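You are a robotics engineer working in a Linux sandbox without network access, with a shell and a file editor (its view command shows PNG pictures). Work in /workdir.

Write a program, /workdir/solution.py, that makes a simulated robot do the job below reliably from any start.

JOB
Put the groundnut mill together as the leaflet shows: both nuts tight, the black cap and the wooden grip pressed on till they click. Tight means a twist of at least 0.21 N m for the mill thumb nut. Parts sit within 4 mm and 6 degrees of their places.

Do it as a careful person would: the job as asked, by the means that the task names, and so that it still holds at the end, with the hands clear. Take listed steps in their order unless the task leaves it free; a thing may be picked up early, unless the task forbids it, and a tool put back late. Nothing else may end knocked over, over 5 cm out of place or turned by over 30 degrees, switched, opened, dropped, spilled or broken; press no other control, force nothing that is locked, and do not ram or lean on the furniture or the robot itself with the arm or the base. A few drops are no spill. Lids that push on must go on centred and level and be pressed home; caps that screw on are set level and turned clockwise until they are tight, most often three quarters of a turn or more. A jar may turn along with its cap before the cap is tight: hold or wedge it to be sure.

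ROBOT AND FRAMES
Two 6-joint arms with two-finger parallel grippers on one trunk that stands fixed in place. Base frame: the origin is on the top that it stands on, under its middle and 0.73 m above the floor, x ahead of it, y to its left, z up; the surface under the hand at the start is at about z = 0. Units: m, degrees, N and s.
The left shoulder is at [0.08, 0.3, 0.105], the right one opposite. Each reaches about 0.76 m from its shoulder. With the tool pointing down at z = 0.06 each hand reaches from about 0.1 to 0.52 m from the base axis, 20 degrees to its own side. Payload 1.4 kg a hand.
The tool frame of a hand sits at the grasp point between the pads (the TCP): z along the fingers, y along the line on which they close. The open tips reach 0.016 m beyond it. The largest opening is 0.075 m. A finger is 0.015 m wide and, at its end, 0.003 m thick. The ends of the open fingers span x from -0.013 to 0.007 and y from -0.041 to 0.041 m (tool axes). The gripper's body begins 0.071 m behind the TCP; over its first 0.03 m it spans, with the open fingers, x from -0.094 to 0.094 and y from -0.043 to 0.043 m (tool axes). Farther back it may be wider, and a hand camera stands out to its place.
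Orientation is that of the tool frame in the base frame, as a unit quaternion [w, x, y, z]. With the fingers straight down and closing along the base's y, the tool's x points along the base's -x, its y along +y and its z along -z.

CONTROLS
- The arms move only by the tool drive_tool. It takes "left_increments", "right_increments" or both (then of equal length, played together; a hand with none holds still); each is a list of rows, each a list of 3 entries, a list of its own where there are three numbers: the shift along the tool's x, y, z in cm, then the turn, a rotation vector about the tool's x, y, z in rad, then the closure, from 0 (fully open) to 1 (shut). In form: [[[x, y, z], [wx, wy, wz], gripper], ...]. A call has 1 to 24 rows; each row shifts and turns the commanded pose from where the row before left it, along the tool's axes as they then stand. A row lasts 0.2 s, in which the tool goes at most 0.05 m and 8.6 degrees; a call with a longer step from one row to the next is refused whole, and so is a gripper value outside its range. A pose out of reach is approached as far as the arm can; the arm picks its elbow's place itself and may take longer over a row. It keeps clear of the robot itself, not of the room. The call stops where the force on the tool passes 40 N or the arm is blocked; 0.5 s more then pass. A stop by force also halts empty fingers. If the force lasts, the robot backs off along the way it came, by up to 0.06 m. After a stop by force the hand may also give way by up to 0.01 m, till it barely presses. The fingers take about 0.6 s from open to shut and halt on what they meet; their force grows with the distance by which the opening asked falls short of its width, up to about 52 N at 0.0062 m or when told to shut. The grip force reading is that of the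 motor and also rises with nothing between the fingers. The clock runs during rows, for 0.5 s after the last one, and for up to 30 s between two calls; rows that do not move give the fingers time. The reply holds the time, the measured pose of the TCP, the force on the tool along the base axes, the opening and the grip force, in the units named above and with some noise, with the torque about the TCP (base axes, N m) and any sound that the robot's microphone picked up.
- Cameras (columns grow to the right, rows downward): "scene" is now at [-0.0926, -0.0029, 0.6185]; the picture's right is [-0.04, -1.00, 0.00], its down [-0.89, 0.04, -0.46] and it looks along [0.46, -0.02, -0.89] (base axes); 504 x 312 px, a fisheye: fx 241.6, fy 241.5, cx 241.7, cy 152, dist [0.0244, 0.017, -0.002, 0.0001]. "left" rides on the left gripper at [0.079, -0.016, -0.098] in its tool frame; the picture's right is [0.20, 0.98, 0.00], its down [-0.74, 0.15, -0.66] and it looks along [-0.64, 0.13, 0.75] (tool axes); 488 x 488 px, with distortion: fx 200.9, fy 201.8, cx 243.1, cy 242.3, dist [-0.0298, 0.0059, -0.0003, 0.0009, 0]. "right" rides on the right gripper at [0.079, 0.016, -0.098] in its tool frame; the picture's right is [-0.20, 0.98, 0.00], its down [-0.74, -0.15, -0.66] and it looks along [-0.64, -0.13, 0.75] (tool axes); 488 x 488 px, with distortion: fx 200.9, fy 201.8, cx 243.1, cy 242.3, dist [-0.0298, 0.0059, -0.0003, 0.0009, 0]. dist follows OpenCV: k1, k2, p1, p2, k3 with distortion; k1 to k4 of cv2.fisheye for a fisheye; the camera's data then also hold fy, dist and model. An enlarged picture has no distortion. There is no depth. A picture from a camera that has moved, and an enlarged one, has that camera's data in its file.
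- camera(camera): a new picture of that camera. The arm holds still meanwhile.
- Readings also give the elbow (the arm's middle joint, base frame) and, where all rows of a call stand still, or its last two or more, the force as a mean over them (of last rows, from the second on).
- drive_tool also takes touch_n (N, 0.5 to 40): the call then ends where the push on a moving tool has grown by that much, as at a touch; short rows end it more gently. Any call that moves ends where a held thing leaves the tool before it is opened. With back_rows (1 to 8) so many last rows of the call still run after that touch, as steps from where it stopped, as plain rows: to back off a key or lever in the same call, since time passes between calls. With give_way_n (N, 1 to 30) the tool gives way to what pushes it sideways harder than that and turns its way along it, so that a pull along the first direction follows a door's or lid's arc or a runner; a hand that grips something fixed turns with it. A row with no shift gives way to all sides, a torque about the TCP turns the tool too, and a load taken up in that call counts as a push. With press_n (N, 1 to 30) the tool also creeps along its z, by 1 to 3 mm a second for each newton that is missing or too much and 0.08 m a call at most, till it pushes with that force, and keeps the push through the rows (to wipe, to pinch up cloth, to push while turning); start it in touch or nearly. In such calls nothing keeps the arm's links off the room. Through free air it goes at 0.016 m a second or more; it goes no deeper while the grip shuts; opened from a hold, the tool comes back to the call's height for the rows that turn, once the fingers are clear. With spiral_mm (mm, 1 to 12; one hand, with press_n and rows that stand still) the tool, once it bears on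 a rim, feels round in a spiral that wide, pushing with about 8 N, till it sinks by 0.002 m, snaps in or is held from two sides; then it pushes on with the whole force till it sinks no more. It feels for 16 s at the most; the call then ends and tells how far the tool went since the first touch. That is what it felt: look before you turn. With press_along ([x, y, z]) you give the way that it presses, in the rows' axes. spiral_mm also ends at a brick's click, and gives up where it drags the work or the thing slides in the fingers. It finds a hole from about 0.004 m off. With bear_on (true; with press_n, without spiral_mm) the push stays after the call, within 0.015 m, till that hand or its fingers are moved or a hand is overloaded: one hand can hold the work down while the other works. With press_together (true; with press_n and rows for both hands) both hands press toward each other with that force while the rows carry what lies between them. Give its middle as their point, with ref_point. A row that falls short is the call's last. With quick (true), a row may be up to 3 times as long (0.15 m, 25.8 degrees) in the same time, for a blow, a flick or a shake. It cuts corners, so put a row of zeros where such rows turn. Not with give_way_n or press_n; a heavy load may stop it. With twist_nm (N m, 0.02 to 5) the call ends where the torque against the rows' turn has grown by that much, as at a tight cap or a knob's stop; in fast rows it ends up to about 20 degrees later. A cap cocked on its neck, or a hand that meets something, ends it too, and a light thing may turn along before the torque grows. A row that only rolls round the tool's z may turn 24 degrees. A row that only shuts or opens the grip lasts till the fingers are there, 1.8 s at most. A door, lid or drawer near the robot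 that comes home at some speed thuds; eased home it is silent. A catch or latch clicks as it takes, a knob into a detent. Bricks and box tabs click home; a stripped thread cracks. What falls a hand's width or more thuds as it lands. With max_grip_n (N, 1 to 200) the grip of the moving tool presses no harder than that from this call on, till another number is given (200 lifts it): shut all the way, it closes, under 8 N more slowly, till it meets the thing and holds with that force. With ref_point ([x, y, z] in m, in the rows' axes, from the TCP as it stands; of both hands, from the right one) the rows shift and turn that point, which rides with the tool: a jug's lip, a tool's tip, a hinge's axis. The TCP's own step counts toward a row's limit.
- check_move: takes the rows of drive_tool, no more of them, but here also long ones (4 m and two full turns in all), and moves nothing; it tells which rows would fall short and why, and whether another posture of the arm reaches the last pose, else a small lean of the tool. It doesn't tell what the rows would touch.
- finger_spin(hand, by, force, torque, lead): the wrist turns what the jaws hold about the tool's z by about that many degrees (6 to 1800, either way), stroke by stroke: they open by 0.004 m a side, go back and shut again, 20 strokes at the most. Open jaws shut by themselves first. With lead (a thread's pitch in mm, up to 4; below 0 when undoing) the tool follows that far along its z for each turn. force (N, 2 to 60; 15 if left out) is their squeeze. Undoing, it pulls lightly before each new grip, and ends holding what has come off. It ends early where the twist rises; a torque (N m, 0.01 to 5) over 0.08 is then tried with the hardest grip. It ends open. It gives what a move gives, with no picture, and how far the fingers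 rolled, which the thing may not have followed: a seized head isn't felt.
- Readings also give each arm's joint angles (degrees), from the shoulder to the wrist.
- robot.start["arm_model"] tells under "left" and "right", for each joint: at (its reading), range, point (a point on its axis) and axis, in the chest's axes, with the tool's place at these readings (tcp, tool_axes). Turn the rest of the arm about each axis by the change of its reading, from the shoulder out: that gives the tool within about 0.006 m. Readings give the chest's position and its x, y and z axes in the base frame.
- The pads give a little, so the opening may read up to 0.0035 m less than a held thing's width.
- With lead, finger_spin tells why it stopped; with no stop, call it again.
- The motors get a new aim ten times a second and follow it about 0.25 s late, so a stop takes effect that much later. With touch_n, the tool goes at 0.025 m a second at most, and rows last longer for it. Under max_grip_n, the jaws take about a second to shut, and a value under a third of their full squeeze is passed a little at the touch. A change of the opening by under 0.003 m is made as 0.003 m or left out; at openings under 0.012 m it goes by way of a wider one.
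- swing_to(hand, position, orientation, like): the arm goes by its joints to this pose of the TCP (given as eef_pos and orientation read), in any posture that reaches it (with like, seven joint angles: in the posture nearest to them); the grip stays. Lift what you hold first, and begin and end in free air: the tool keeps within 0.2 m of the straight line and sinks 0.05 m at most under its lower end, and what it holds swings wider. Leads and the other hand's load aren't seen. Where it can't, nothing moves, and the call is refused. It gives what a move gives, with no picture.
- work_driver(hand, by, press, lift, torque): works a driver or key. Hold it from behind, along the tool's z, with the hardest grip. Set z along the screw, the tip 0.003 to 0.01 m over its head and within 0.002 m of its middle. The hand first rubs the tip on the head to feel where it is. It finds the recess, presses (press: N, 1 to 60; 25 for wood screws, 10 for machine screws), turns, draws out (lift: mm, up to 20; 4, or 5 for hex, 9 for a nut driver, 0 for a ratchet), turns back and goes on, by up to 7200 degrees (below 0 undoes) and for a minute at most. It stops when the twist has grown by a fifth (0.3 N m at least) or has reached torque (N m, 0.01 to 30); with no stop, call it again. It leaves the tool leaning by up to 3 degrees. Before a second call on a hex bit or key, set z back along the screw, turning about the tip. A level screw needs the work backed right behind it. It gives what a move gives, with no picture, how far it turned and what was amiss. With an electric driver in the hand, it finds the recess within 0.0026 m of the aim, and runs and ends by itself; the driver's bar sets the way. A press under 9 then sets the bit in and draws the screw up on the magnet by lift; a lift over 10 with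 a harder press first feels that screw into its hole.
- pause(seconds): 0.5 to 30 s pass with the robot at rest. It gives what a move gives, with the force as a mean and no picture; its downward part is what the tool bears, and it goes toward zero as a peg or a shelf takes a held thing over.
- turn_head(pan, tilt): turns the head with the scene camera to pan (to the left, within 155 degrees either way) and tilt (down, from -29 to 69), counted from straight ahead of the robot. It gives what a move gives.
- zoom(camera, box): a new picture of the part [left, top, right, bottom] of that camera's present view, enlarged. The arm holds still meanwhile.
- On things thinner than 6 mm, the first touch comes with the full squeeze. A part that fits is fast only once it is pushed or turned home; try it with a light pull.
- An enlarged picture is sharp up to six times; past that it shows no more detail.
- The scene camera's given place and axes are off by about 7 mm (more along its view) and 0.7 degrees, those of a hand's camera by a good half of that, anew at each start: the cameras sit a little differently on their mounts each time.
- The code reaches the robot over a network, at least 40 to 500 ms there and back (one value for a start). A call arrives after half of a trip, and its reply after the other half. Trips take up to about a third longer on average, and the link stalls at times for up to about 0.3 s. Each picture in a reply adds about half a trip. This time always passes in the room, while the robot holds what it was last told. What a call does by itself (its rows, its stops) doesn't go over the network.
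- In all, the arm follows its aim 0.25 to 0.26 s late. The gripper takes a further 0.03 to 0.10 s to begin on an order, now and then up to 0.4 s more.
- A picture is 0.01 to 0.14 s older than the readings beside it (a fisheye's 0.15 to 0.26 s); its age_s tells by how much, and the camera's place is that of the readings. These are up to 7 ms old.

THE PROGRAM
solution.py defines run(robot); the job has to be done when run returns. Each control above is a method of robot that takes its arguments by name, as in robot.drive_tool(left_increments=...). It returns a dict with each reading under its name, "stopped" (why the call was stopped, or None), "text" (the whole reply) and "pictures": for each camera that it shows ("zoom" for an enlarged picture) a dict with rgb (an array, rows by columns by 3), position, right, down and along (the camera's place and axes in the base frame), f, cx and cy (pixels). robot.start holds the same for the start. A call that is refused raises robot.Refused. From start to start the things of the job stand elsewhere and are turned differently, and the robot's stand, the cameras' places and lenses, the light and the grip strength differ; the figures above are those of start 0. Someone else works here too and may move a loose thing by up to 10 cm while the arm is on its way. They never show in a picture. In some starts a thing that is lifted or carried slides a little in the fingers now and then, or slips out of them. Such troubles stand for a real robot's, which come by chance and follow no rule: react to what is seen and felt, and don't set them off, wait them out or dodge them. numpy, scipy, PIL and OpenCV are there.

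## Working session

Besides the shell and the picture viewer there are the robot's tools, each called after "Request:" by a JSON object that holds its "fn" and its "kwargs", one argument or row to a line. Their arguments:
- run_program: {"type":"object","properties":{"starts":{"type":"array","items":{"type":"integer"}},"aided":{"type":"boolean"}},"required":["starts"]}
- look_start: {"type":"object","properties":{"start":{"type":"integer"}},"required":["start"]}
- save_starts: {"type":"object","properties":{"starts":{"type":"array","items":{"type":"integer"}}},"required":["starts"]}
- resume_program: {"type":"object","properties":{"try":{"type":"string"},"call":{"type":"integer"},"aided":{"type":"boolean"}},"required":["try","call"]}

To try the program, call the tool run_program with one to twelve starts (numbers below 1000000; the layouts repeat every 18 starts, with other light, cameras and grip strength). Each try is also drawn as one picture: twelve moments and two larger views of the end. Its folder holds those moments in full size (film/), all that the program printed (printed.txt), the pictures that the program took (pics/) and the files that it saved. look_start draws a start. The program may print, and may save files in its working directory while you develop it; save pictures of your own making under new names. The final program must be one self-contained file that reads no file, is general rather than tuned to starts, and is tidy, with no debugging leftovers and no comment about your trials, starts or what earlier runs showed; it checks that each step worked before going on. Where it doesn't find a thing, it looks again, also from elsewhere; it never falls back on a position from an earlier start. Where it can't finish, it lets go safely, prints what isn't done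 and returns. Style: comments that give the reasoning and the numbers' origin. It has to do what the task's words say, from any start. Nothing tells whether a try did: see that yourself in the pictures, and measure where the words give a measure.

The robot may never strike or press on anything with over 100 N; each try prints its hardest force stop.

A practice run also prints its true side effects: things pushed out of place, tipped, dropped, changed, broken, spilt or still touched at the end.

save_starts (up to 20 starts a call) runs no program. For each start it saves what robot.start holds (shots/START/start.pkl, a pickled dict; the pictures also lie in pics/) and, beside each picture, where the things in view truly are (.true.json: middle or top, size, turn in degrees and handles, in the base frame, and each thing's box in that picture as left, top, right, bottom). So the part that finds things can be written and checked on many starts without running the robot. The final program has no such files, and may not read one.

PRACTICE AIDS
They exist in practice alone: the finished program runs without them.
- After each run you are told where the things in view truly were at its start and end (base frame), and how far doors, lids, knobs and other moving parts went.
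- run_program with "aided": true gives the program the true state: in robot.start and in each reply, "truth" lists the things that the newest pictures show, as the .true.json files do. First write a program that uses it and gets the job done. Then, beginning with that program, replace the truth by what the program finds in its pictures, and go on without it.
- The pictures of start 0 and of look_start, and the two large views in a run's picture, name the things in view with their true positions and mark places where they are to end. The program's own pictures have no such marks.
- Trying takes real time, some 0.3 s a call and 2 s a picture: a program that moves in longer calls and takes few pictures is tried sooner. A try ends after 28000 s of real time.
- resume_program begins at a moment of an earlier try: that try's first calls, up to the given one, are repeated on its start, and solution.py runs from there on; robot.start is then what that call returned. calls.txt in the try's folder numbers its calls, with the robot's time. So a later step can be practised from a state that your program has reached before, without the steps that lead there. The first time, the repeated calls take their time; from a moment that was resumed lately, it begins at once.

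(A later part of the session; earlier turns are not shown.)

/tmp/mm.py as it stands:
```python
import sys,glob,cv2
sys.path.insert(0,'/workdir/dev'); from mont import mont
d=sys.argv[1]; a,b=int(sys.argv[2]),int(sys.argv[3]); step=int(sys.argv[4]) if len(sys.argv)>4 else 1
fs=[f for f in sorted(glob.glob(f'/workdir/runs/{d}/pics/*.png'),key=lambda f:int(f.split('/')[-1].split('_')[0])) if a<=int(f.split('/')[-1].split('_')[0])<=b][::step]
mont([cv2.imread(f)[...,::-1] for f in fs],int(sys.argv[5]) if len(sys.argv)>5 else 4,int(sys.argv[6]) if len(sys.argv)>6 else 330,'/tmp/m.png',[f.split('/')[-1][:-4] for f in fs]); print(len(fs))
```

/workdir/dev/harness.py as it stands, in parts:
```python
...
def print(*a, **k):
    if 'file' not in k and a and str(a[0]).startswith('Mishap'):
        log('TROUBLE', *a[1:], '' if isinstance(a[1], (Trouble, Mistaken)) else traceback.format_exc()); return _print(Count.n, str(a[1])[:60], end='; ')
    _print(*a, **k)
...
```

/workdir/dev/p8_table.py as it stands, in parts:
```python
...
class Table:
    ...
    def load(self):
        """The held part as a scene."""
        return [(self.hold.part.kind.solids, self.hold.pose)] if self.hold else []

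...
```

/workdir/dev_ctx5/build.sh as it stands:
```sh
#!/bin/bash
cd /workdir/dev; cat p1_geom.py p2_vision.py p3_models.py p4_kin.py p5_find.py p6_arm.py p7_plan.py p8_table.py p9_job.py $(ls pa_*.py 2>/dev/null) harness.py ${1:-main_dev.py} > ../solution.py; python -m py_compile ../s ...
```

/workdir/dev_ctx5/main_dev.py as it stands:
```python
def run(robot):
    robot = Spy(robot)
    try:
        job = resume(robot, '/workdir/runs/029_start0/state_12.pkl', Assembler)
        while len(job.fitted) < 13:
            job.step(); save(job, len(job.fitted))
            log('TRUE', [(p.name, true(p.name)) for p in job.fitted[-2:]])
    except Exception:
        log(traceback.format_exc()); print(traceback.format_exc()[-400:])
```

```bash
cd /workdir/dev; W=220 ./lg 055_start122 775 1000 "  drive|get_bearings|see_hold|travel|   sag|learn" | head -60; ls ../runs/055_start122 | grep -v "^f0"; ls ../runs/055_start122/film
```

```text
[782] DROPPED crank [520, 279, 21] yaw -138 tilt 0
[782] TROUBLE the crank has slipped out of the fingers 
[792] SURVEY [415.46 270.5 ] [('holder', [523, 27]), ('grip', [616, -64]), ('cap', [332, 90])]
[792] TRUTH [('paste bowl', [405, 269, 47], 0), ('mill spindle', [405, 270, 124], 0), ('lower burr', [405, 269, 70], 0), ('upper burr', [405, 269, 88], 0), ('feed worm', [405, 270, 115], 0), ('mill hopper', [405, 270, 12
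[827] TROUBLE the crank does not show 
[835] SURVEY [415.46 270.5 ] [('holder', [523, 27]), ('grip', [616, -64]), ('cap', [332, 90])]
[835] TRUTH [('paste bowl', [405, 269, 47], 0), ('mill spindle', [405, 270, 124], 0), ('lower burr', [405, 269, 70], 0), ('upper burr', [405, 269, 88], 0), ('feed worm', [405, 270, 115], 0), ('mill hopper', [405, 270, 12
[844] === TAKE crank left merit 0.69 at [587.2 266.9 20.52] head -62 tilt 39 -> head -1 tilt 39 pt [30. 0. 7.] twist 0 skew 0 SEAT
[847] sight crank sup 0.37 d [-6.32 1.91 6.08] r [-0.03 -0.44 -2.61]
[847] sight crank sup 0.34 d [-3.57 3.55 6.02] r [-2.36 -0.94 0.3 ]
[847] sight crank sup 0.37 d [-4.46 2.79 7.54] r [ 0.81 0.42 -0.7 ]
[847] sight crank sup 0.35 d [-14.63 -0.97 6.34] r [-0.35 -0.35 -3.19]
[847] sight crank sup 0.20 d [10.96 2.11 -0.51] r [-0.54 0.24 1.87]
[851] sight crank sup 0.38 d [-1.68 2.89 1.01] r [-0.76 0.16 -1.3 ]
[851] sight crank sup 0.25 d [-0.4 3.4 -0.58] r [-1.26 -0.31 0.08]
[851] sight crank sup 0.37 d [0.46 4.18 0.21] r [2.08 1.58 1.03]
[851] sight crank sup 0.38 d [-10.16 0.04 0.68] r [-0.4 0.28 -2.01]
[851] sight crank sup 0.12 d [ 1.3 -0.52 6.09] r [ 1.58 -0.62 -0.41]
[853] sight crank sup 0.37 d [-0.25 0.07 -2.36] r [ 0.34 -0. -0.62]
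[853] sight crank sup 0.34 d [-1.94 -0.98 -2.12] r [-1.89 -1.07 -2.42]
[853] sight crank sup 0.28 d [-0.69 -0.04 -1.63] r [ 1.71 0.59 -1.11]
[853] sight crank sup 0.49 d [-11.05 -3.18 -2.34] r [ 0.31 -0.03 -3.51]
[853] sight crank sup 0.15 d [ 1.17 -2.05 2.2 ] r [ 0.02 -0.55 2.06]
[858] TROUBLE the fingers closed to 0 mm on the crank 
[869] SURVEY [415.46 270.5 ] [('holder', [523, 27]), ('grip', [616, -64]), ('cap', [332, 90])]
[869] TRUTH [('paste bowl', [405, 269, 47], 0), ('mill spindle', [405, 270, 124], 0), ('lower burr', [405, 269, 70], 0), ('upper burr', [405, 269, 88], 0), ('feed worm', [405, 270, 115], 0), ('mill hopper', [405, 270, 12
[908] TROUBLE the crank does not show 
[916] SURVEY [415.46 270.5 ] [('holder', [523, 27]), ('grip', [616, -64]), ('cap', [332, 90])]
[916] TRUTH [('paste bowl', [405, 269, 47], 0), ('mill spindle', [405, 270, 124], 0), ('lower burr', [405, 269, 70], 0), ('upper burr', [405, 269, 88], 0), ('feed worm', [405, 270, 115], 0), ('mill hopper', [405, 270, 12
[957] TROUBLE the crank does not show 
[966] SURVEY [415.46 270.5 ] [('holder', [523, 27]), ('grip', [616, -64]), ('cap', [332, 90])]
[966] TRUTH [('paste bowl', [405, 269, 47], 0), ('mill spindle', [405, 270, 124], 0), ('lower burr', [405, 269, 70], 0), ('upper burr', [405, 269, 88], 0), ('feed worm', [405, 270, 115], 0), ('mill hopper', [405, 270, 12
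[975] === TAKE crank left merit 0.68 at [547.77 266.86 20.52] head 71 tilt 39 -> head -1 tilt 39 pt [30. 0. 7.] twist 0 skew 0 SEAT
[978] sight crank sup 0.22 d [-1.39 -3.05 6.04] r [0.63 0.27 3.51]
[978] sight crank sup 0.16 d [-32.43 -20.07 26.72] r [ 0.18 0.25 -1.03]
[978] sight crank sup 0.18 d [ 6.71 -14.92 49.26] r [-1.63 1.93 -0.28]
[978] sight crank sup 0.16 d [-35.89 16.65 20.35] r [-0.68 0.84 -1.12]
[978] sight crank sup 0.21 d [ 0.89 -1.93 4.37] r [ 1.39 -0.12 -2.11]
[978] TROUBLE the crank is not where it was 
[987] SURVEY [415.46 270.5 ] [('holder', [523, 27]), ('grip', [616, -64]), ('cap', [332, 90])]
[987] TRUTH [('paste bowl', [405, 269, 47], 0), ('mill spindle', [405, 270, 124], 0), ('lower burr', [405, 269, 70], 0), ('upper burr', [405, 269, 88], 0), ('feed worm', [405, 270, 115], 0), ('mill hopper', [405, 270, 12
calls.txt
film
film.png
head0014.pkl
head0030.pkl
head0054.pkl
head0101.pkl
head0105.pkl
head0111.pkl
head0114.pkl
head0117.pkl
head0155.pkl
head0199.pkl
head0202.pkl
head0205.pkl
head0236.pkl
head0257.pkl
head0260.pkl
head0263.pkl
head0288.pkl
head0293.pkl
head0296.pkl
head0323.pkl
head0390.pkl
head0436.pkl
head0442.pkl
head0445.pkl
head0448.pkl
head0501.pkl
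head0504.pkl
head0589.pkl
head0612.pkl
head0618.pkl
head0624.pkl
head0627.pkl
head0730.pkl
head0752.pkl
head0755.pkl
head0758.pkl
head0792.pkl
head0835.pkl
head0869.pkl
head0916.pkl
head0966.pkl
head0987.pkl
head1033.pkl
head1082.pkl
head1124.pkl
head1173.pkl
head1221.pkl
head1269.pkl
head1324.pkl
log.txt
pics
printed.txt
solution.py
state_1.pkl
state_10.pkl
state_2.pkl
state_3.pkl
state_4.pkl
state_5.pkl
state_6.pkl
state_7.pkl
state_8.pkl
state_9.pkl
views.pkl
00_0s.png
01_73s.png
02_189s.png
03_300s.png
04_595s.png
05_923s.png
06_1265s.png
07_1560s.png
08_2145s.png
09_2649s.png
10_3450s.png
11_3653s.png
```

```bash
cd /workdir/dev; ./pic 055_start122 450 3 f0844 f0847 f0851 f0853 f0978 film/04 film/05| tail -1; cat harness.py | head -150
```

```text
6


# ======================= development harness (not in the final file)
import pickle, time, os, sys, traceback
np.set_printoptions(linewidth=200, suppress=True, precision=2)
LOG = open('log.txt', 'w')
def log(*a):
    print(f'[{Count.n}]', *a, file=LOG, flush=True)
class Count:
    n = 0
    last = -1
    arm = None
    truth = []
NAMES = {'bowl': 'paste bowl', 'spindle': 'mill spindle', 'worm': 'feed worm', 'hopper': 'mill hopper', 'bridge': 'bridge bar', 'collar': 'spacer collar', 'crank': 'mill crank', 'nut': 'mill thumb nut', 'cap': 'spindle cap', 'grip': 'crank grip', 'lower burr': 'lower burr', 'upper burr': 'upper burr'}
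def true(name):
    return ' '.join(f"{[round(c * 1000) for c in t['centre']]} yaw {t['yaw']:.0f} tilt {t['tilt']}" for t in Count.truth if t['name'] == NAMES[name])
class Spy:
    def __init__(s, r): s.r = r; s.start = r.start; s.Refused = r.Refused
    def __getattr__(s, k):
        f = getattr(s.r, k)
        def g(**kw):
            out = f(**kw); Count.n += 1
            if out.get('truth'):
                tr = out['truth']; Count.truth = tr['things'] if isinstance(tr, dict) else tr
            if k == 'zoom' and 'heard' in out['text']: log('   zoom heard', out['text'].partition('heard:')[2].partition('\n')[0])
            if k == 'drive_tool':
                h = 'left' if 'left_increments' in kw else 'right'
                extra = [l for l in out['text'].split('\n') if not l.startswith(('stops so far', 'left_', 'right_', 'time_s', 'chest', 'head pan', 'left joints', 'right joints'))]
                log('   drive', h[0], len(kw[h + '_increments']), {a: b for a, b in kw.items() if 'incr' not in a} or '', np.array(out[h + '_eef_pos']) * 1000,
                    'F', np.round(out[h + '_wrist_force']).astype(int), 'M', np.array(out[h + '_wrist_torque']), 'o %.1f' % (out[h + '_opening'] * 1000), 'g %.0f' % out[h + '_grip_force'], (out['stopped'] or '').split(';')[0][15:], ' '.join(extra).split('stopped in row')[0][:200])
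            return out
        return g
def overlay(view, scene, others=()):
    im = view.rgb.copy()
    for i, (s, T) in enumerate(scene):
        p, a = visible_edges(view, s, T, [x for j, x in enumerate(scene) if j != i] + list(others), 7)
        for u in (view.project(p) if len(p) else []): cv2.circle(im, tuple(np.round(u * 16).astype(int)), 12, (0, 255, 0), -1, cv2.LINE_AA, 4)
    return im
DUMP = open('views.pkl', 'wb')
def report(who, view, solids, T, sup, P, others, pivot):
    m = hull_of(solids).mean(0) if pivot is None else pivot
    name = next((k for k, v in KINDS.items() if v.solids is solids), 'stand' if solids[0] is STAND[0] else 'peg')
    log('   ', who, name, 'sup %.2f' % sup, 'd', (carry(T, m) - carry(P, m)) * 1000, 'r', turn_of(T @ inverse(P)) / DEG)
    cv2.imwrite(f'f{Count.n:04d}_{who}_{name.replace(" ", "")}.jpg', overlay(view, [(solids, T)], others)[..., ::-1])
    nm = lambda s: next((k for k, v in KINDS.items() if v.solids is s), None) or ('stand' if s[0] is STAND[0] else 'spindle' if len(s) < 3 else (abs(s[1].top[0, 1]) + 0.0006) * 2)
    pickle.dump(dict(n=Count.n, who=who, name=name, png=cv2.imencode('.png', view.rgb)[1], focal=view.focal, centre=view.centre, eye=view.eye, T=T, sup=sup, P=P, arm=Count.arm,
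                     others=[(nm(s), X) for s, X in others], truth=Count.truth), DUMP); DUMP.flush()
def caller():
    who = sys._getframe(2)
    while who.f_code.co_name.startswith('<'): who = who.f_back
    return who.f_code.co_name
_fit = fit
def fit(views, solids, T, others=(), spread=(5 * MM, 3 * DEG), prior=None, reach=4 * MM, pivot=None):
    out = _fit(views, solids, T, others, spread, prior, reach, pivot)
    if caller() not in ('judged', 'find_stand', 'locate', 'get_bearings', 'rise_of', 'see_hexagon'):
        report(caller(), views[0], solids, out[0], out[1], T if prior is None else prior, others, pivot)
    return out
_locate = locate
def locate(view, solids, T, others, spread, reach, pivot=None, wide=False):
    out = _locate(view, solids, T, others, spread, reach, pivot, wide)
    report(caller(), view, solids, out[0], out[1], T, others, pivot); return out
_travel = Table.travel
def travel(s, arm, goal, gap=None):
    t = time.time(); _travel(s, arm, goal, gap); log('travel', arm.side, 'q', np.round(arm.q / DEG), 't %.1f' % (time.time() - t))
Table.travel = travel
def wrap_method(cls, name, after):
    f = getattr(cls, name)
    def g(s, *a, **k):
        out = f(s, *a, **k); after(s, out, *a); return out
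    setattr(cls, name, g)
def _obs(s, T, *a):
    p = s.hold.part
    log('  OBS', p.name, (T[:3, 3] - s.stand[:3, 3]) * 1000, 'lean', T[:2, 2] / DEG, 'yaw %.1f' % (yaw_of(T) / DEG), 'TRUE', true(p.name))
wrap_method(Fitter, 'observe', _obs)
_take = Fitter.take_hold
def take(s, part, m):
    T = m.source @ m.grasp.start; Z = m.target @ m.grasp.tool
    f = lambda T: 'head %.0f tilt %.0f' % (np.arctan2(-T[0, 1], T[1, 1]) / DEG, np.arccos(-T[2, 2]) / DEG)
    log('=== TAKE', part.name, m.arm.side, 'merit %.2f' % m.merit, 'at', part.middle * 1000, f(T), '->', f(Z), 'pt', m.grasp.point * 1000, 'twist %.0f' % (m.twist / DEG), 'skew %.0f' % (length(turn_of(inverse(m.grasp.start) @ m.grasp.tool)) / DEG), 'SEAT' if m.seat else m.target[:2, 3] * 1000); return _take(s, part, m)
Fitter.take_hold = take
wrap_method(Fitter, 'see_peg', lambda s, d, *a: log('  PEG', d * 1000, 'TRUE', true('spindle')))
wrap_method(Fitter, 'lower', lambda s, ok, goal, *a: log('  LOWERED', ok, '%.1f' % ((s.hold.pose - goal)[2, 3] / MM)))
def _rise(s, r, arm, part, *a):
    if r is None: return log('  RISE', part.name, 'ABSENT', 'TRUE', true(part.name))
    log('  RISE', part.name, '%.1f' % (r / MM), 'sup %.2f' % edge_strengths(Count.view, part.kind.solids, shifted(part.T, r * UP), s.scene(part) + [arm.hand()]).mean(), 'TRUE', true(part.name))
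    cv2.imwrite(f'f{Count.n:04d}_inspect.jpg', overlay(Count.view, [(part.kind.solids, shifted(part.T, r * UP))], s.scene(part))[..., ::-1])
wrap_method(Fitter, 'rise_of', _rise)
wrap_method(Assembler, 'see_handle', lambda s, T, arm: log('  HANDLE', (inverse(arm.tool) @ T @ [PIN * MM, 0, 0.0356, 1])[:3] / MM, turn_of(inverse(s.stand @ SEATS[CRANK].place) @ T) / DEG, true('crank')))
wrap_method(Assembler, 'see_hexagon', lambda s, o: log('  HEX %.0f' % (yaw_of(s.fitted[1].T) / DEG), true('spindle')))
wrap_method(Assembler, 'widest_swivel', lambda s, o, n: log('SWIVEL', o[0].side, len(o[1]) * 7, '%.0f' % (np.arccos(-o[1][0, 2, 2]) / DEG)))
wrap_method(Assembler, 'best_fork', lambda s, o, *a: log('FORK', o[0].side, len(o[1]), 'astray %.0f' % (s.astray / DEG), 'head %.0f tilt %.0f' % (np.arctan2(-o[1][0][0, 1], o[1][0][1, 1]) / DEG, np.arccos(-o[1][0][2, 2]) / DEG)))
wrap_method(Arm, 'learn', lambda s, o, *a: log('   learn', s.side, s.offsets / DEG, s.drift * 1000, turn_of(s.bias) / DEG))
def _surv(s, o):
    log('SURVEY', s.stand[:2, 3] * 1000, [(p.name, np.round(p.middle[:2] * 1000).astype(int).tolist()) for p in s.loose])
    log('TRUTH', [(t['name'], [round(c * 1000) for c in t['centre']], t['tilt']) for t in Count.truth])
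wrap_method(Table, 'survey', _surv)
def _head(s, v, *a):
    pickle.dump(dict(rgb=v.rgb, focal=v.focal, centre=v.centre, eye=v.eye, truth=Count.truth), open(f'head{Count.n:04d}.pkl', 'wb'))
wrap_method(Table, 'head_view', _head); wrap_method(Table, 'second_eye', _head)
wrap_method(Table, 'centre_frame', lambda s, o: log('CENTRED', s.stand[:2, 3] * 1000, [a.drift * 1000 for a in s.arms]))
_print = print
def print(*a, **k):
    if 'file' not in k and a and str(a[0]).startswith('Mishap'):
        log('TROUBLE', *a[1:], '' if isinstance(a[1], (Trouble, Mistaken)) else traceback.format_exc()); return _print(Count.n, str(a[1])[:60], end='; ')
    _print(*a, **k)
_look = Arm.look
def look(s, *a):
    Count.view = _look(s, *a); Count.arm = (s.side, s.q.copy(), s.linkage.tool(s.q), s.mount, s.opening); return Count.view
Arm.look = look
wrap_method(Arm, 'send', lambda s, o, *a: log('   sag', (s.aim - s.q) / DEG, 'q', s.q / DEG))
def pack(job):
    P = lambda p: p and (p.name, p.T)
    arms = [{k: v for k, v in a.__dict__.items() if k not in ('robot', 'linkage', 'reply', 'lens')} for a in job.arms]
    d = {k: v for k, v in job.__dict__.items() if k not in ('robot', 'arms', 'loose', 'fitted', 'hold', 'head', 'move', 'mishaps', 'lost')}
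    lens = lambda v: {k: x for k, x in v.__dict__.items() if k not in ('rgb', 'log')}
    return dict(d=d, arms=arms, links=[a.linkage.__dict__ for a in job.arms], lenses=[lens(a.lens) for a in job.arms], loose=[P(p) for p in job.loose], fitted=[P(p) for p in job.fitted], head=lens(job.head), n=Count.n)
def unpack(S, robot, cls):
    def make(c, d):
        o = c.__new__(c); o.__dict__.update(d); return o
    job = make(cls, S['d']); job.robot = robot; job.hold = None; job.sounds = []
    job.arms = [make(Arm, dict(a, robot=robot, sounds=job.sounds, linkage=make(Linkage, k), lens=make(View, l))) for a, k, l in zip(S['arms'], S['links'], S['lenses'])]
    job.loose = [Part(*p) for p in S['loose']]; job.fitted = [Part(*p) for p in S['fitted']]
    job.head = make(View, S['head'])
    job.mishaps = []
    for k, v in dict(lost=[], blind=0, daring=0.0, fixtures=cKDTree(job.clutter)).items(): job.__dict__.setdefault(k, v)
    job.sounds += ["snap"] * (len(job.fitted) > CAP)
    for a in job.arms:
        if not hasattr(a, 'offsets'):
            a.offsets = np.zeros(6); a.sightings = []; a.bias, a.drift = a.at_mill; a.at_mill = None
    Count.n = S['n']; return job
def save(job, tag):
    pickle.dump(pack(job), open(f'state_{tag}.pkl', 'wb')); log('#### saved', tag, 'cpu %.0f' % time.process_time())
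def resume(robot, path, cls):
    return unpack(pickle.load(open(path, 'rb')), robot, cls)
```

View /tmp/m.png

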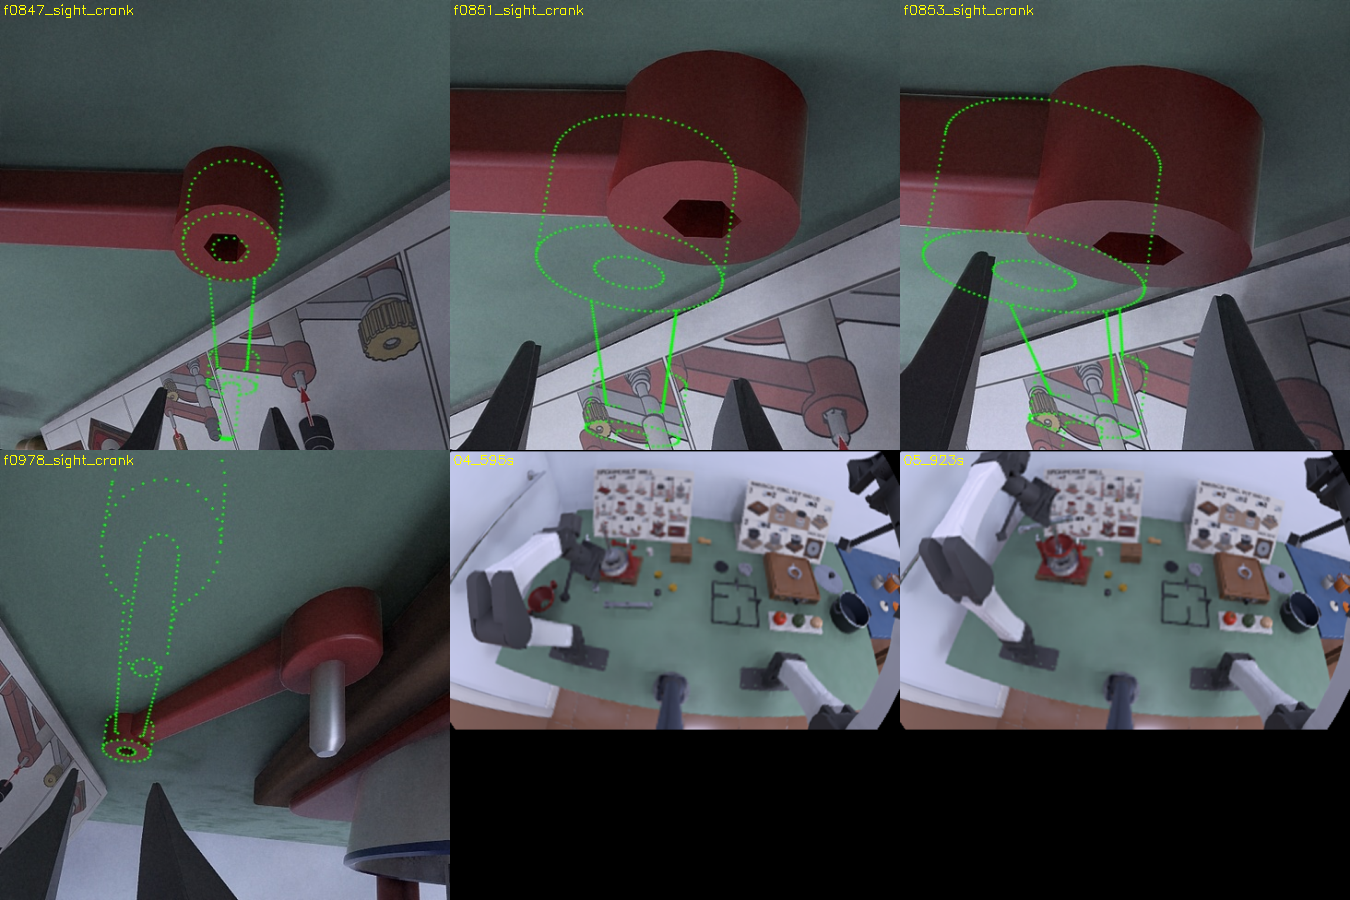

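```bash
cd /workdir/dev; ls ../runs/055_start122/pics | sort -n | awk -F_ '$1>=780 && $1<=830' | tr '\n' ' '; sed -n '792,830p' ../runs/055_start122/calls.txt | tr '\n' ';'
```

```text
781_zoom.json 781_zoom.png 784_zoom.json 784_zoom.png 785_zoom.json 785_zoom.png 786_zoom.json 786_zoom.png 787_zoom.json 787_zoom.png 788_zoom.json 788_zoom.png 789_zoom.json 789_zoom.png 793_zoom.json 793_zoom.png 795_zoom.json 795_zoom.png 797_zoom.json 797_zoom.png 804_zoom.json 804_zoom.png 806_zoom.json 806_zoom.png 810_zoom.json 810_zoom.png 811_zoom.json 811_zoom.png 813_zoom.json 813_zoom.png 814_zoom.json 814_zoom.png 817_zoom.json 817_zoom.png 818_zoom.json 818_zoom.png 820_zoom.json 820_zoom.png 824_zoom.json 824_zoom.png 825_zoom.json 825_zoom.png 828_zoom.json 828_zoom.png 792 1905.2 s zoom;793 1917.6 s drive_tool;794 1919.0 s drive_tool;795 1920.6 s drive_tool;796 1921.0 s zoom;797 1924.0 s drive_tool;798 1924.5 s zoom;799 1931.2 s drive_tool;800 1933.5 s drive_tool;801 1934.0 s zoom;802 1937.5 s drive_tool;803 1938.0 s zoom;804 1942.3 s drive_tool;805 1942.8 s zoom;806 1949.3 s drive_tool;807 1951.7 s drive_tool;808 1952.2 s zoom;809 1957.7 s drive_tool;810 1958.1 s zoom;811 1962.2 s drive_tool;812 1962.7 s zoom;813 1968.2 s drive_tool;814 1968.7 s zoom;815 1975.0 s drive_tool;816 1976.6 s drive_tool;817 1982.5 s drive_tool;818 1983.7 s drive_tool;819 1985.2 s drive_tool;820 1985.7 s zoom;821 1992.0 s drive_tool;822 1993.5 s drive_tool;823 1999.3 s drive_tool;824 2001.1 s drive_tool;825 2001.6 s zoom;826 2006.7 s drive_tool;827 2007.2 s zoom;828 2008.0 s zoom;829 2019.6 s drive_tool;830 2020.0 s zoom;
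```

```bash
cd /workdir/dev; python /tmp/mm.py 055_start122 790 842 1 6 260
```

```text
18
```

View /tmp/m.png

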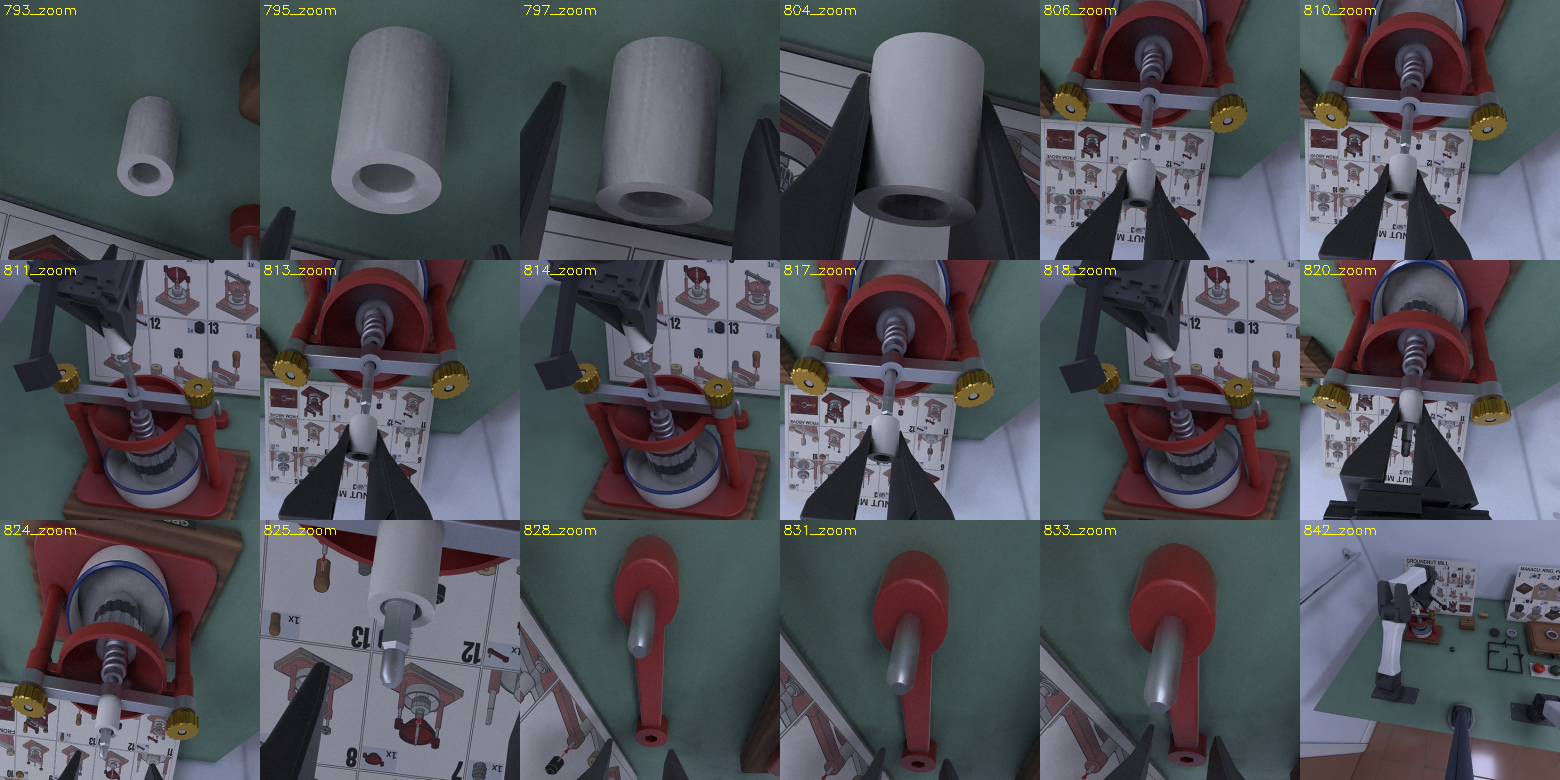

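```bash
cd /workdir/dev; python /tmp/mm.py 055_start122 852 915 1 7 220
```

```text
26
```

View /tmp/m.png

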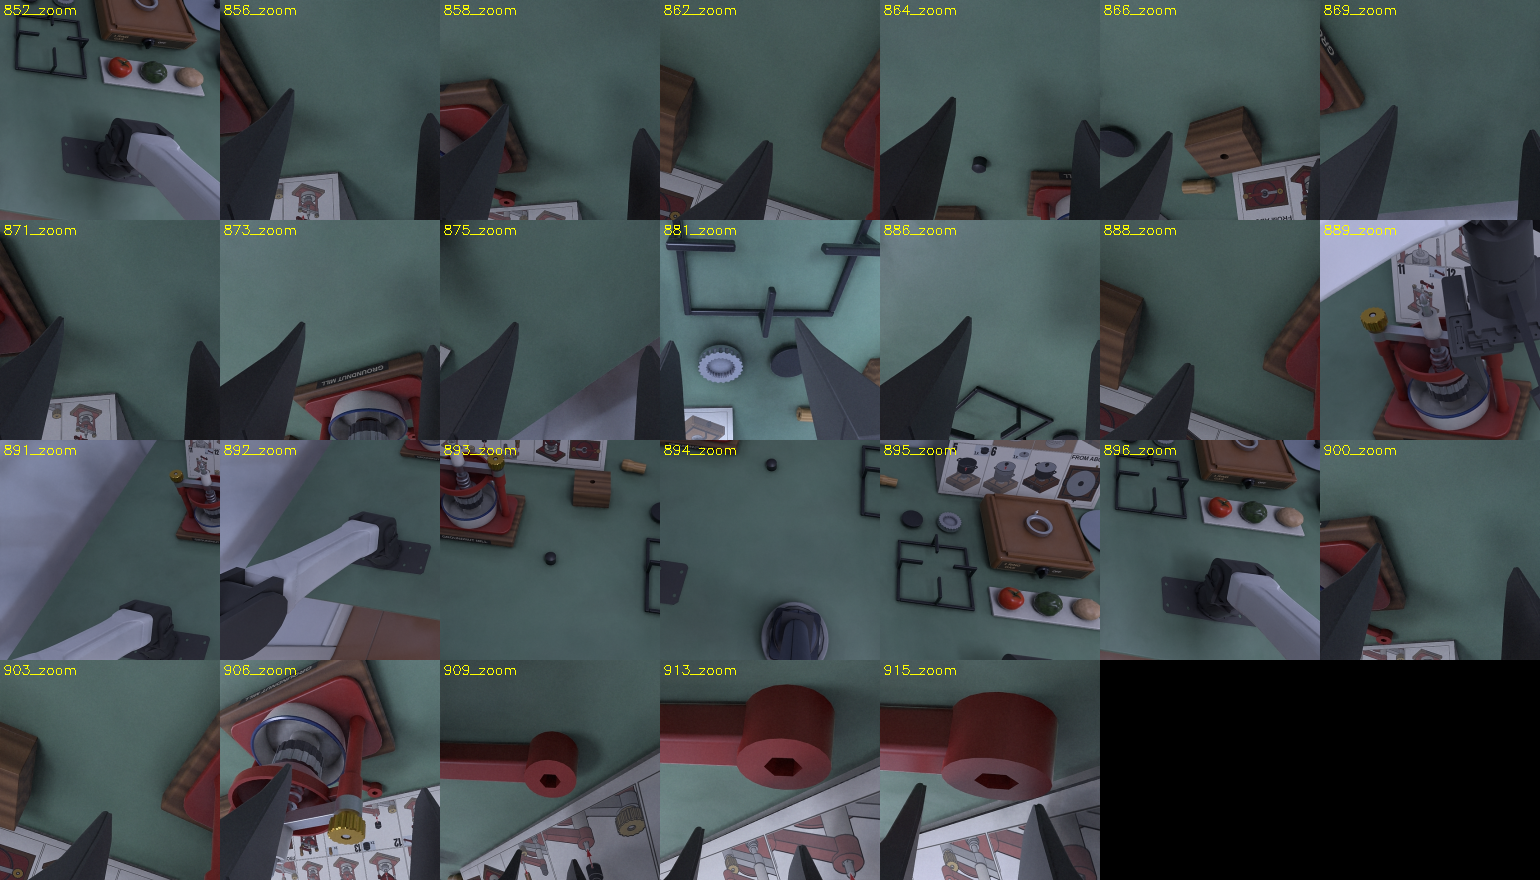

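```bash
cd /workdir/dev; cat off.py; ls ../runs/055_start130/head* | tail -16 | tr '\n' ' '; ls ../runs/055_start129/head* | tail -16 | tr '\n' ' '; cat > /tmp/v.py <<'E'
import pickle,cv2,numpy as np,glob
ims=[]
for r,n in (('130',782),('129',944)):
    f=[f for f in sorted(glob.glob(f'/workdir/runs/055_start{r}/head*.pkl')) if int(f[-8:-4])>n][0]
    d=pickle.load(open(f,'rb')); print(f,d['rgb'].shape); ims.append(cv2.resize(d['rgb'],None,fx=1400/d['rgb'].shape[1],fy=1400/d['rgb'].shape[1]))
cv2.imwrite('/tmp/m.png',np.vstack(ims)[...,::-1])
E
python /tmp/v.py
```

```text
import pickle,sys,os
os.environ['OMP_NUM_THREADS']='1'
os.chdir('/tmp')
src=open('/workdir/solution.py').read()
exec(src[:src.rindex('def run(robot)')])
sys.path.insert(0,'/workdir/dev'); from mont import mont
def log(*a): pass
fit=_fit; locate=_locate
../runs/055_start130/head0657.pkl ../runs/055_start130/head0661.pkl ../runs/055_start130/head0664.pkl ../runs/055_start130/head0793.pkl ../runs/055_start130/head0849.pkl ../runs/055_start130/head0908.pkl ../runs/055_start130/head0962.pkl ../runs/055_start130/head1025.pkl ../runs/055_start130/head1081.pkl ../runs/055_start130/head1134.pkl ../runs/055_start130/head1195.pkl ../runs/055_start130/head1253.pkl ../runs/055_start130/head1311.pkl ../runs/055_start130/head1364.pkl ../runs/055_start130/head1420.pkl ../runs/055_start130/head1472.pkl ../runs/055_start129/head1101.pkl ../runs/055_start129/head1107.pkl ../runs/055_start129/head1113.pkl ../runs/055_start129/head1119.pkl ../runs/055_start129/head1125.pkl ../runs/055_start129/head1136.pkl ../runs/055_start129/head1142.pkl ../runs/055_start129/head1148.pkl ../runs/055_start129/head1171.pkl ../runs/055_start129/head1216.pkl ../runs/055_start129/head1269.pkl ../runs/055_start129/head1317.pkl ../runs/055_start129/head1369.pkl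 ../runs/055_start129/head1419.pkl ../runs/055_start129/head1476.pkl ../runs/055_start129/head1534.pkl /workdir/runs/055_start130/head0793.pkl (893, 1644, 3)
/workdir/runs/055_start129/head0954.pkl (926, 1687, 3)
```

View /tmp/m.png

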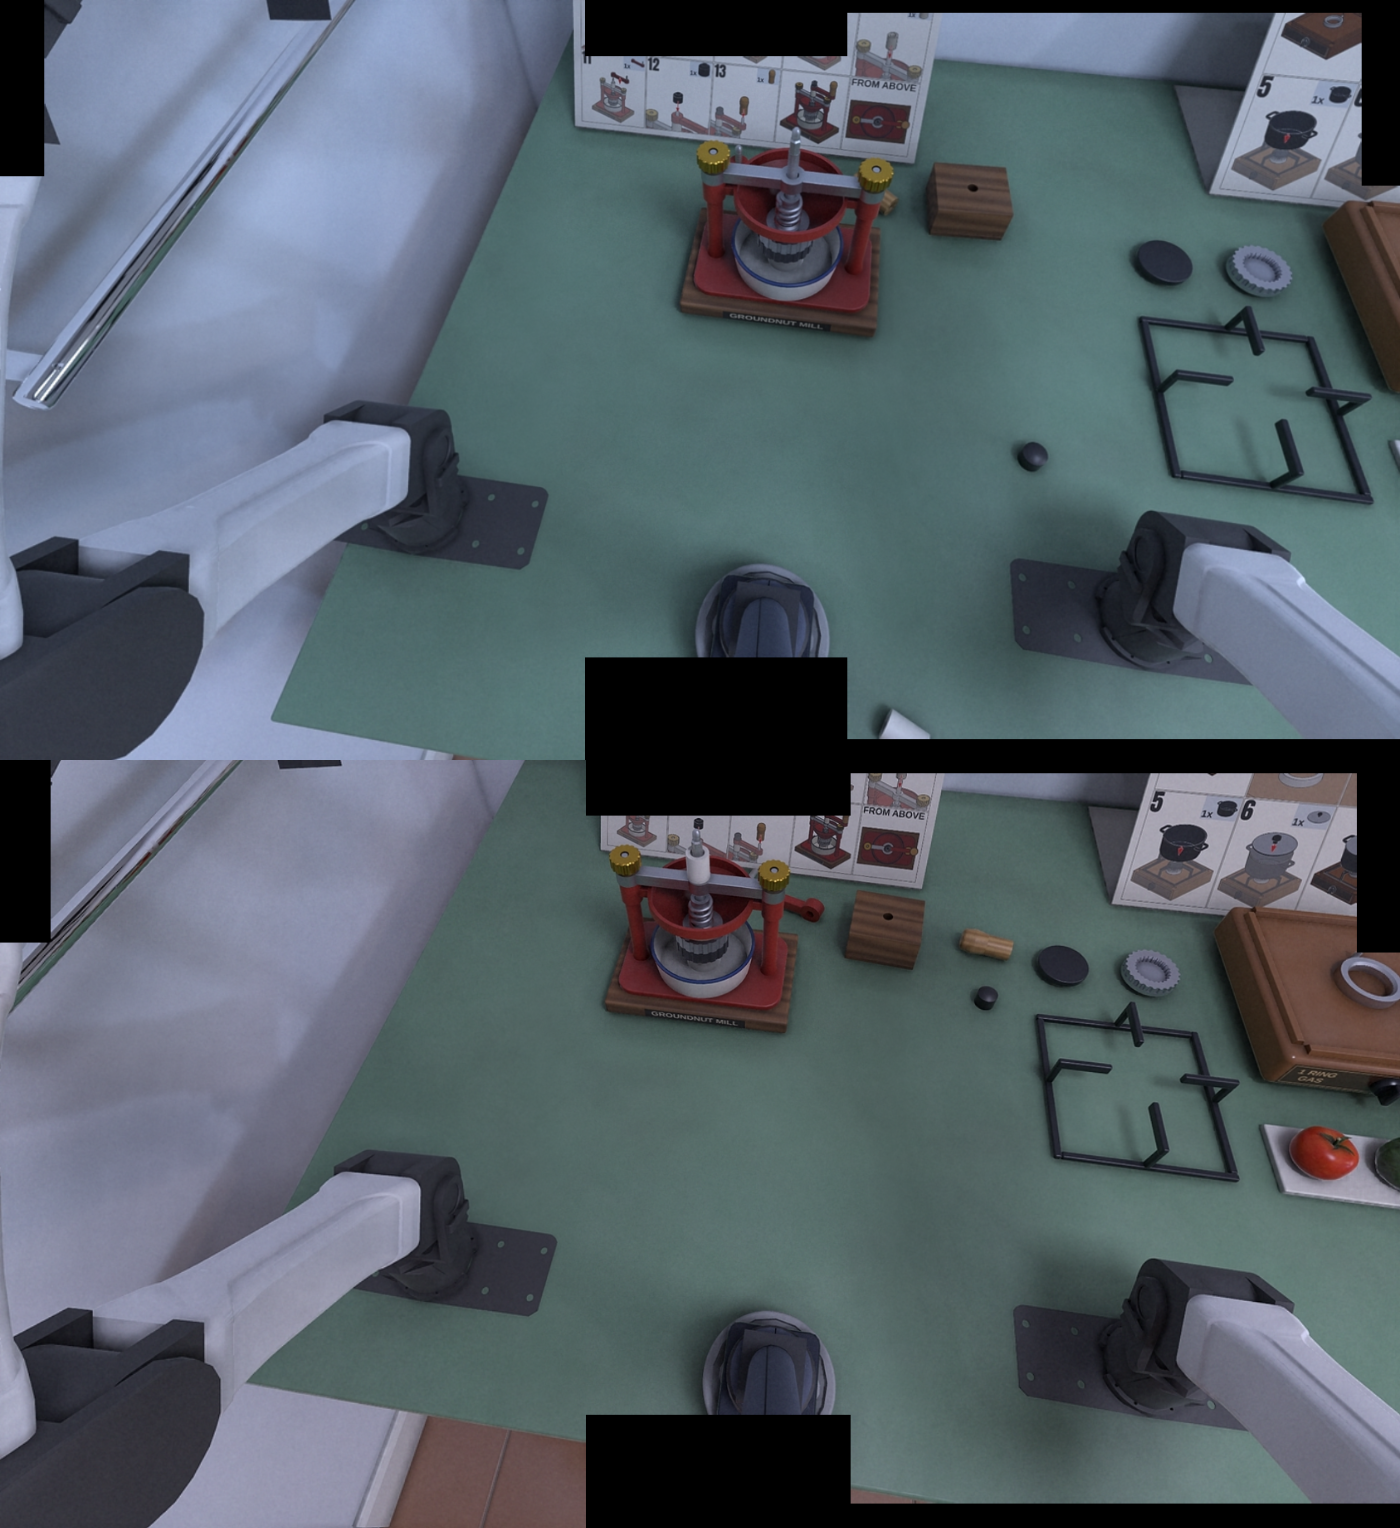

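```bash
cd /workdir/dev; cat build.sh ed.py; cat t119.py | head -40; cat main_dev.py; python - <<'E'
import cv2
print(cv2.imread('/workdir/runs/055_start122/pics/856_zoom.png').shape, cv2.imread('/workdir/runs/055_start122/pics/909_zoom.png').shape)
E
grep -l "DROPPED cap" ../runs/055_*/log.txt; grep -c "TAKE worm" ../runs/0[345]*/log.txt | grep -v ":1$" | grep -v ":0$"
```

```text
#!/bin/bash
cd /workdir/dev
if [ "$1" = final ]; then cat p[1-9]_*.py p[a-b]_*.py pz_run.py > ../solution.py
else cat p[1-9]_*.py p[a-b]_*.py pz_run.py harness.py ${1:-main_dev.py} > ../solution.py; fi
python -m py_compile ../solution.py
def sub(f,a,b,n=1):
    s=open(f).read(); assert s.count(a)>=1,(f,a[:60]); open(f,'w').write(s.replace(a,b,n))
def between(f,a,b,new):
    s=open(f).read(); i=s.index(a); j=s.index(b,i) if b else len(s); open(f,'w').write(s[:i]+new+s[j:])
exec(open('/workdir/dev/t118.py').read().split('def job')[0])
def old(h,v,S,others,name,extra):
    T,pivot=h['T'],h['pivot']
    spread=(np.array([1.5,0.7,1.5])*MM,np.array([2,3,2])*DEG)
    seen,support=fit([v],S,T,others,spread,h['g'],2.5*MM,pivot)
    if extra: seen,support=extra(h,v,S,others,seen,support)
    if support<0.45:
        turns=[(0,a,0) for a in (0,-6,6,-12,12,-20,20,-30,30)]
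        turns+=[a*T[:3,:3]@unit(np.cross(pivot,UP)) for a in (-16,-8,8,16) if name=='hopper']
        starts=sorted((slide_to_edges(v,S,turned_about(T,np.multiply(by,DEG),carry(T,pivot)),others,0.012) for by in turns),key=lambda s:-s[1])
        best=support+0.08
        for start,_ in starts[:3]:
            other,match=fit([v],S,start,others,(np.array([8,1,8])*MM,np.array([5,20,5])*DEG),T,3*MM,pivot)
            if match>best: seen,support,best=other,match,match
    h['T'],slid=seen,inverse(h['g'])@seen
    if support>0.45 and (length(carry(slid,pivot)-pivot)>2.5*MM or length(turn_of(slid))>5*DEG): h['g']=seen
    return seen,support
def e1(h,v,S,others,seen,support):
    T,pivot=h['T'],h['pivot']
    o,m=fit([v],S,T,others,(2*MM,4*DEG),T,2.5*MM,pivot)
    return (o,m) if m>support+0.03 else (seen,support)
def e2(h,v,S,others,seen,support):
    T,pivot=h['T'],h['pivot']
    o,m=max((fit([v],S,turned_about(T,a*DEG*T[:3,:3]@unit(np.cross(pivot,UP)),carry(T,pivot)),others,(2*MM,4*DEG),T,2.5*MM,pivot) for a in (0,-4,4)),key=lambda f:f[1])
    return (o,m) if m>support+0.03 else (seen,support)
def e3(h,v,S,others,seen,support):
    T,pivot=h['T'],h['pivot']
    o,m=max((fit([v],S,turned_about(T,np.array(a)*DEG,carry(T,pivot)),others,(3*MM,5*DEG),T,2.5*MM,pivot) for a in np.vstack([np.zeros(3),4*np.eye(3),-4*np.eye(3)])),key=lambda f:f[1])
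    return (o,m) if m>support+0.03 else (seen,support)
EX=[None,e3]
def job(d):
    seen=set(); rows=[]; hs=None; name=sys.argv[1]; lastP=None; last=0; fresh=True
    for r in recs(d):
        if r['who']=='sight': fresh=True
        if r['who']!='see_hold' or r['name']!=name or r['n'] in seen: continue
        seen.add(r['n']); v,others=mk(r); S=KINDS[name].solids
        if fresh: hs=[dict(T=r['P'],g=r['P'],pivot=carry(inverse(r['P']),[0.001,0,0.005])) for _ in EX]; fresh=False
        res=[old(h,v,S,others,name,e) for h,e in zip(hs,EX)]
        B=max(res,key=lambda f:f[1])[0]; pts=SEATS[[s.name for s in SEATS].index(name)].gates[-1][1]
        rows.append([s for _,s in res]+[np.linalg.norm(carry(B,pts)-carry(T,pts),axis=1).max()*1000 for T,_ in res])
wrap_method(Assembler, 'do_step', lambda s, o, step: save(s, step + 1))
_run = run
def run(robot):
    _run(Spy(robot))
(488, 488, 3) (488, 488, 3)
../runs/055_start120/log.txt
../runs/055_start121/log.txt
../runs/055_start124/log.txt
../runs/055_start127/log.txt
../runs/033_start16/log.txt:4
../runs/033_start4/log.txt:2
../runs/033_start8/log.txt:2
../runs/036_start16/log.txt:3
../runs/036_start4/log.txt:2
../runs/036_start8/log.txt:2
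../runs/037_start0/log.txt:3
../runs/037_start12/log.txt:7
../runs/037_start13/log.txt:11
../runs/037_start6/log.txt:6
../runs/038_start18/log.txt:2
../runs/038_start29/log.txt:2
../runs/038_start30/log.txt:2
../runs/041_start26/log.txt:2
../runs/041_start34/log.txt:4
../runs/041_start43/log.txt:2
../runs/045_start34/log.txt:2
../runs/046_start63/log.txt:3
../runs/046_start70/log.txt:2
../runs/050_start58/log.txt:2
../runs/050_start61/log.txt:3
../runs/050_start74/log.txt:2
../runs/050_start80/log.txt:2
../runs/051_start106/log.txt:2
../runs/051_start76/log.txt:2
../runs/051_start85/log.txt:4
../runs/051_start87/log.txt:2
../runs/051_start88/log.txt:3
../runs/055_start124/log.txt:2
../runs/055_start126/log.txt:2
../runs/055_start127/log.txt:2
../runs/055_start130/log.txt:2
```

```bash
cd /workdir/dev; sed -n '1,/def job/p' t118.py; nproc; free -g | head -2; ./pic 037_start13 330 5 "f0[34]*sight_worm" | tail -1; grep "TAKE worm\|OBS worm\|RISE worm" ../runs/037_start13/log.txt | cut -c1-150 | tail -8;  grep -h "RISE worm" ../runs/0[345]*/log.txt | awk '{print $NF}' | sort | uniq -c
```

```text
exec(open('/workdir/dev/off.py').read())
import glob, multiprocessing as mp
cv2.setNumThreads(1)
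def recs(d):
    f=open(d+'/views.pkl','rb')
    while True:
        try: yield pickle.load(f)
        except Exception: return
def mk(r):
    v=View(dict(rgb=cv2.imdecode(r['png'],1),f=r['focal'][0],cx=r['centre'][0],cy=r['centre'][1],right=[1,0,0],down=[0,1,0],along=[0,0,1],position=[0,0,0]),r['eye'])
    others=[(KINDS[s].solids if s in KINDS else STAND if s=='stand' else hand_solids(s),X) for s,X in r['others']]
    return v,others
def job(d):
2
               total        used        free      shared  buff/cache   available
Mem:               3           0           3           0           0           3
21
[348] === TAKE worm left merit 0.66 at [201.06  -7.12  12.09] head -177 tilt 8 -> head -0 tilt 8 pt [ 0.  0. 22.] twist 0 skew 0 [183. -10.]
[379] === TAKE worm right merit 0.77 at [199.19 -12.52  12.09] head 180 tilt 16 -> head 150 tilt 16 pt [ 0.  0. 22.] twist 0 skew 0 [214.72 -18.5 ]
[408] === TAKE worm left merit 0.78 at [199.13  -6.69  12.09] head -26 tilt 8 -> head -0 tilt 8 pt [ 0.  0. 22.] twist 0 skew 0 [183. -10.]
[438] === TAKE worm left merit 0.78 at [202.02 -10.18  12.09] head 9 tilt 16 -> head -0 tilt 16 pt [ 0.  0. 22.] twist 0 skew 0 [183. -10.]
[441] === TAKE worm right merit 0.77 at [202.31 -10.12  11.42] head 178 tilt 17 -> head 150 tilt 16 pt [ 0.  0. 22.] twist 0 skew 0 [214.72 -18.5 ]
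[471] === TAKE worm right merit 0.69 at [200.4   -9.77  12.1 ] head 153 tilt 0 -> head -0 tilt 0 pt [ 0.  0. 22.] twist 0 skew 0 [183. -10.]
[500] === TAKE worm right merit 0.70 at [201.67  -9.98  12.09] head -4 tilt 0 -> head -0 tilt 0 pt [ 0.  0. 22.] twist 0 skew 0 [183. -10.]
[523] === TAKE worm left merit 0.66 at [207.85 -11.35  12.09] head -169 tilt 8 -> head -0 tilt 8 pt [ 0.  0. 22.] twist 0 skew 0 [183. -10.]
     79 0
```

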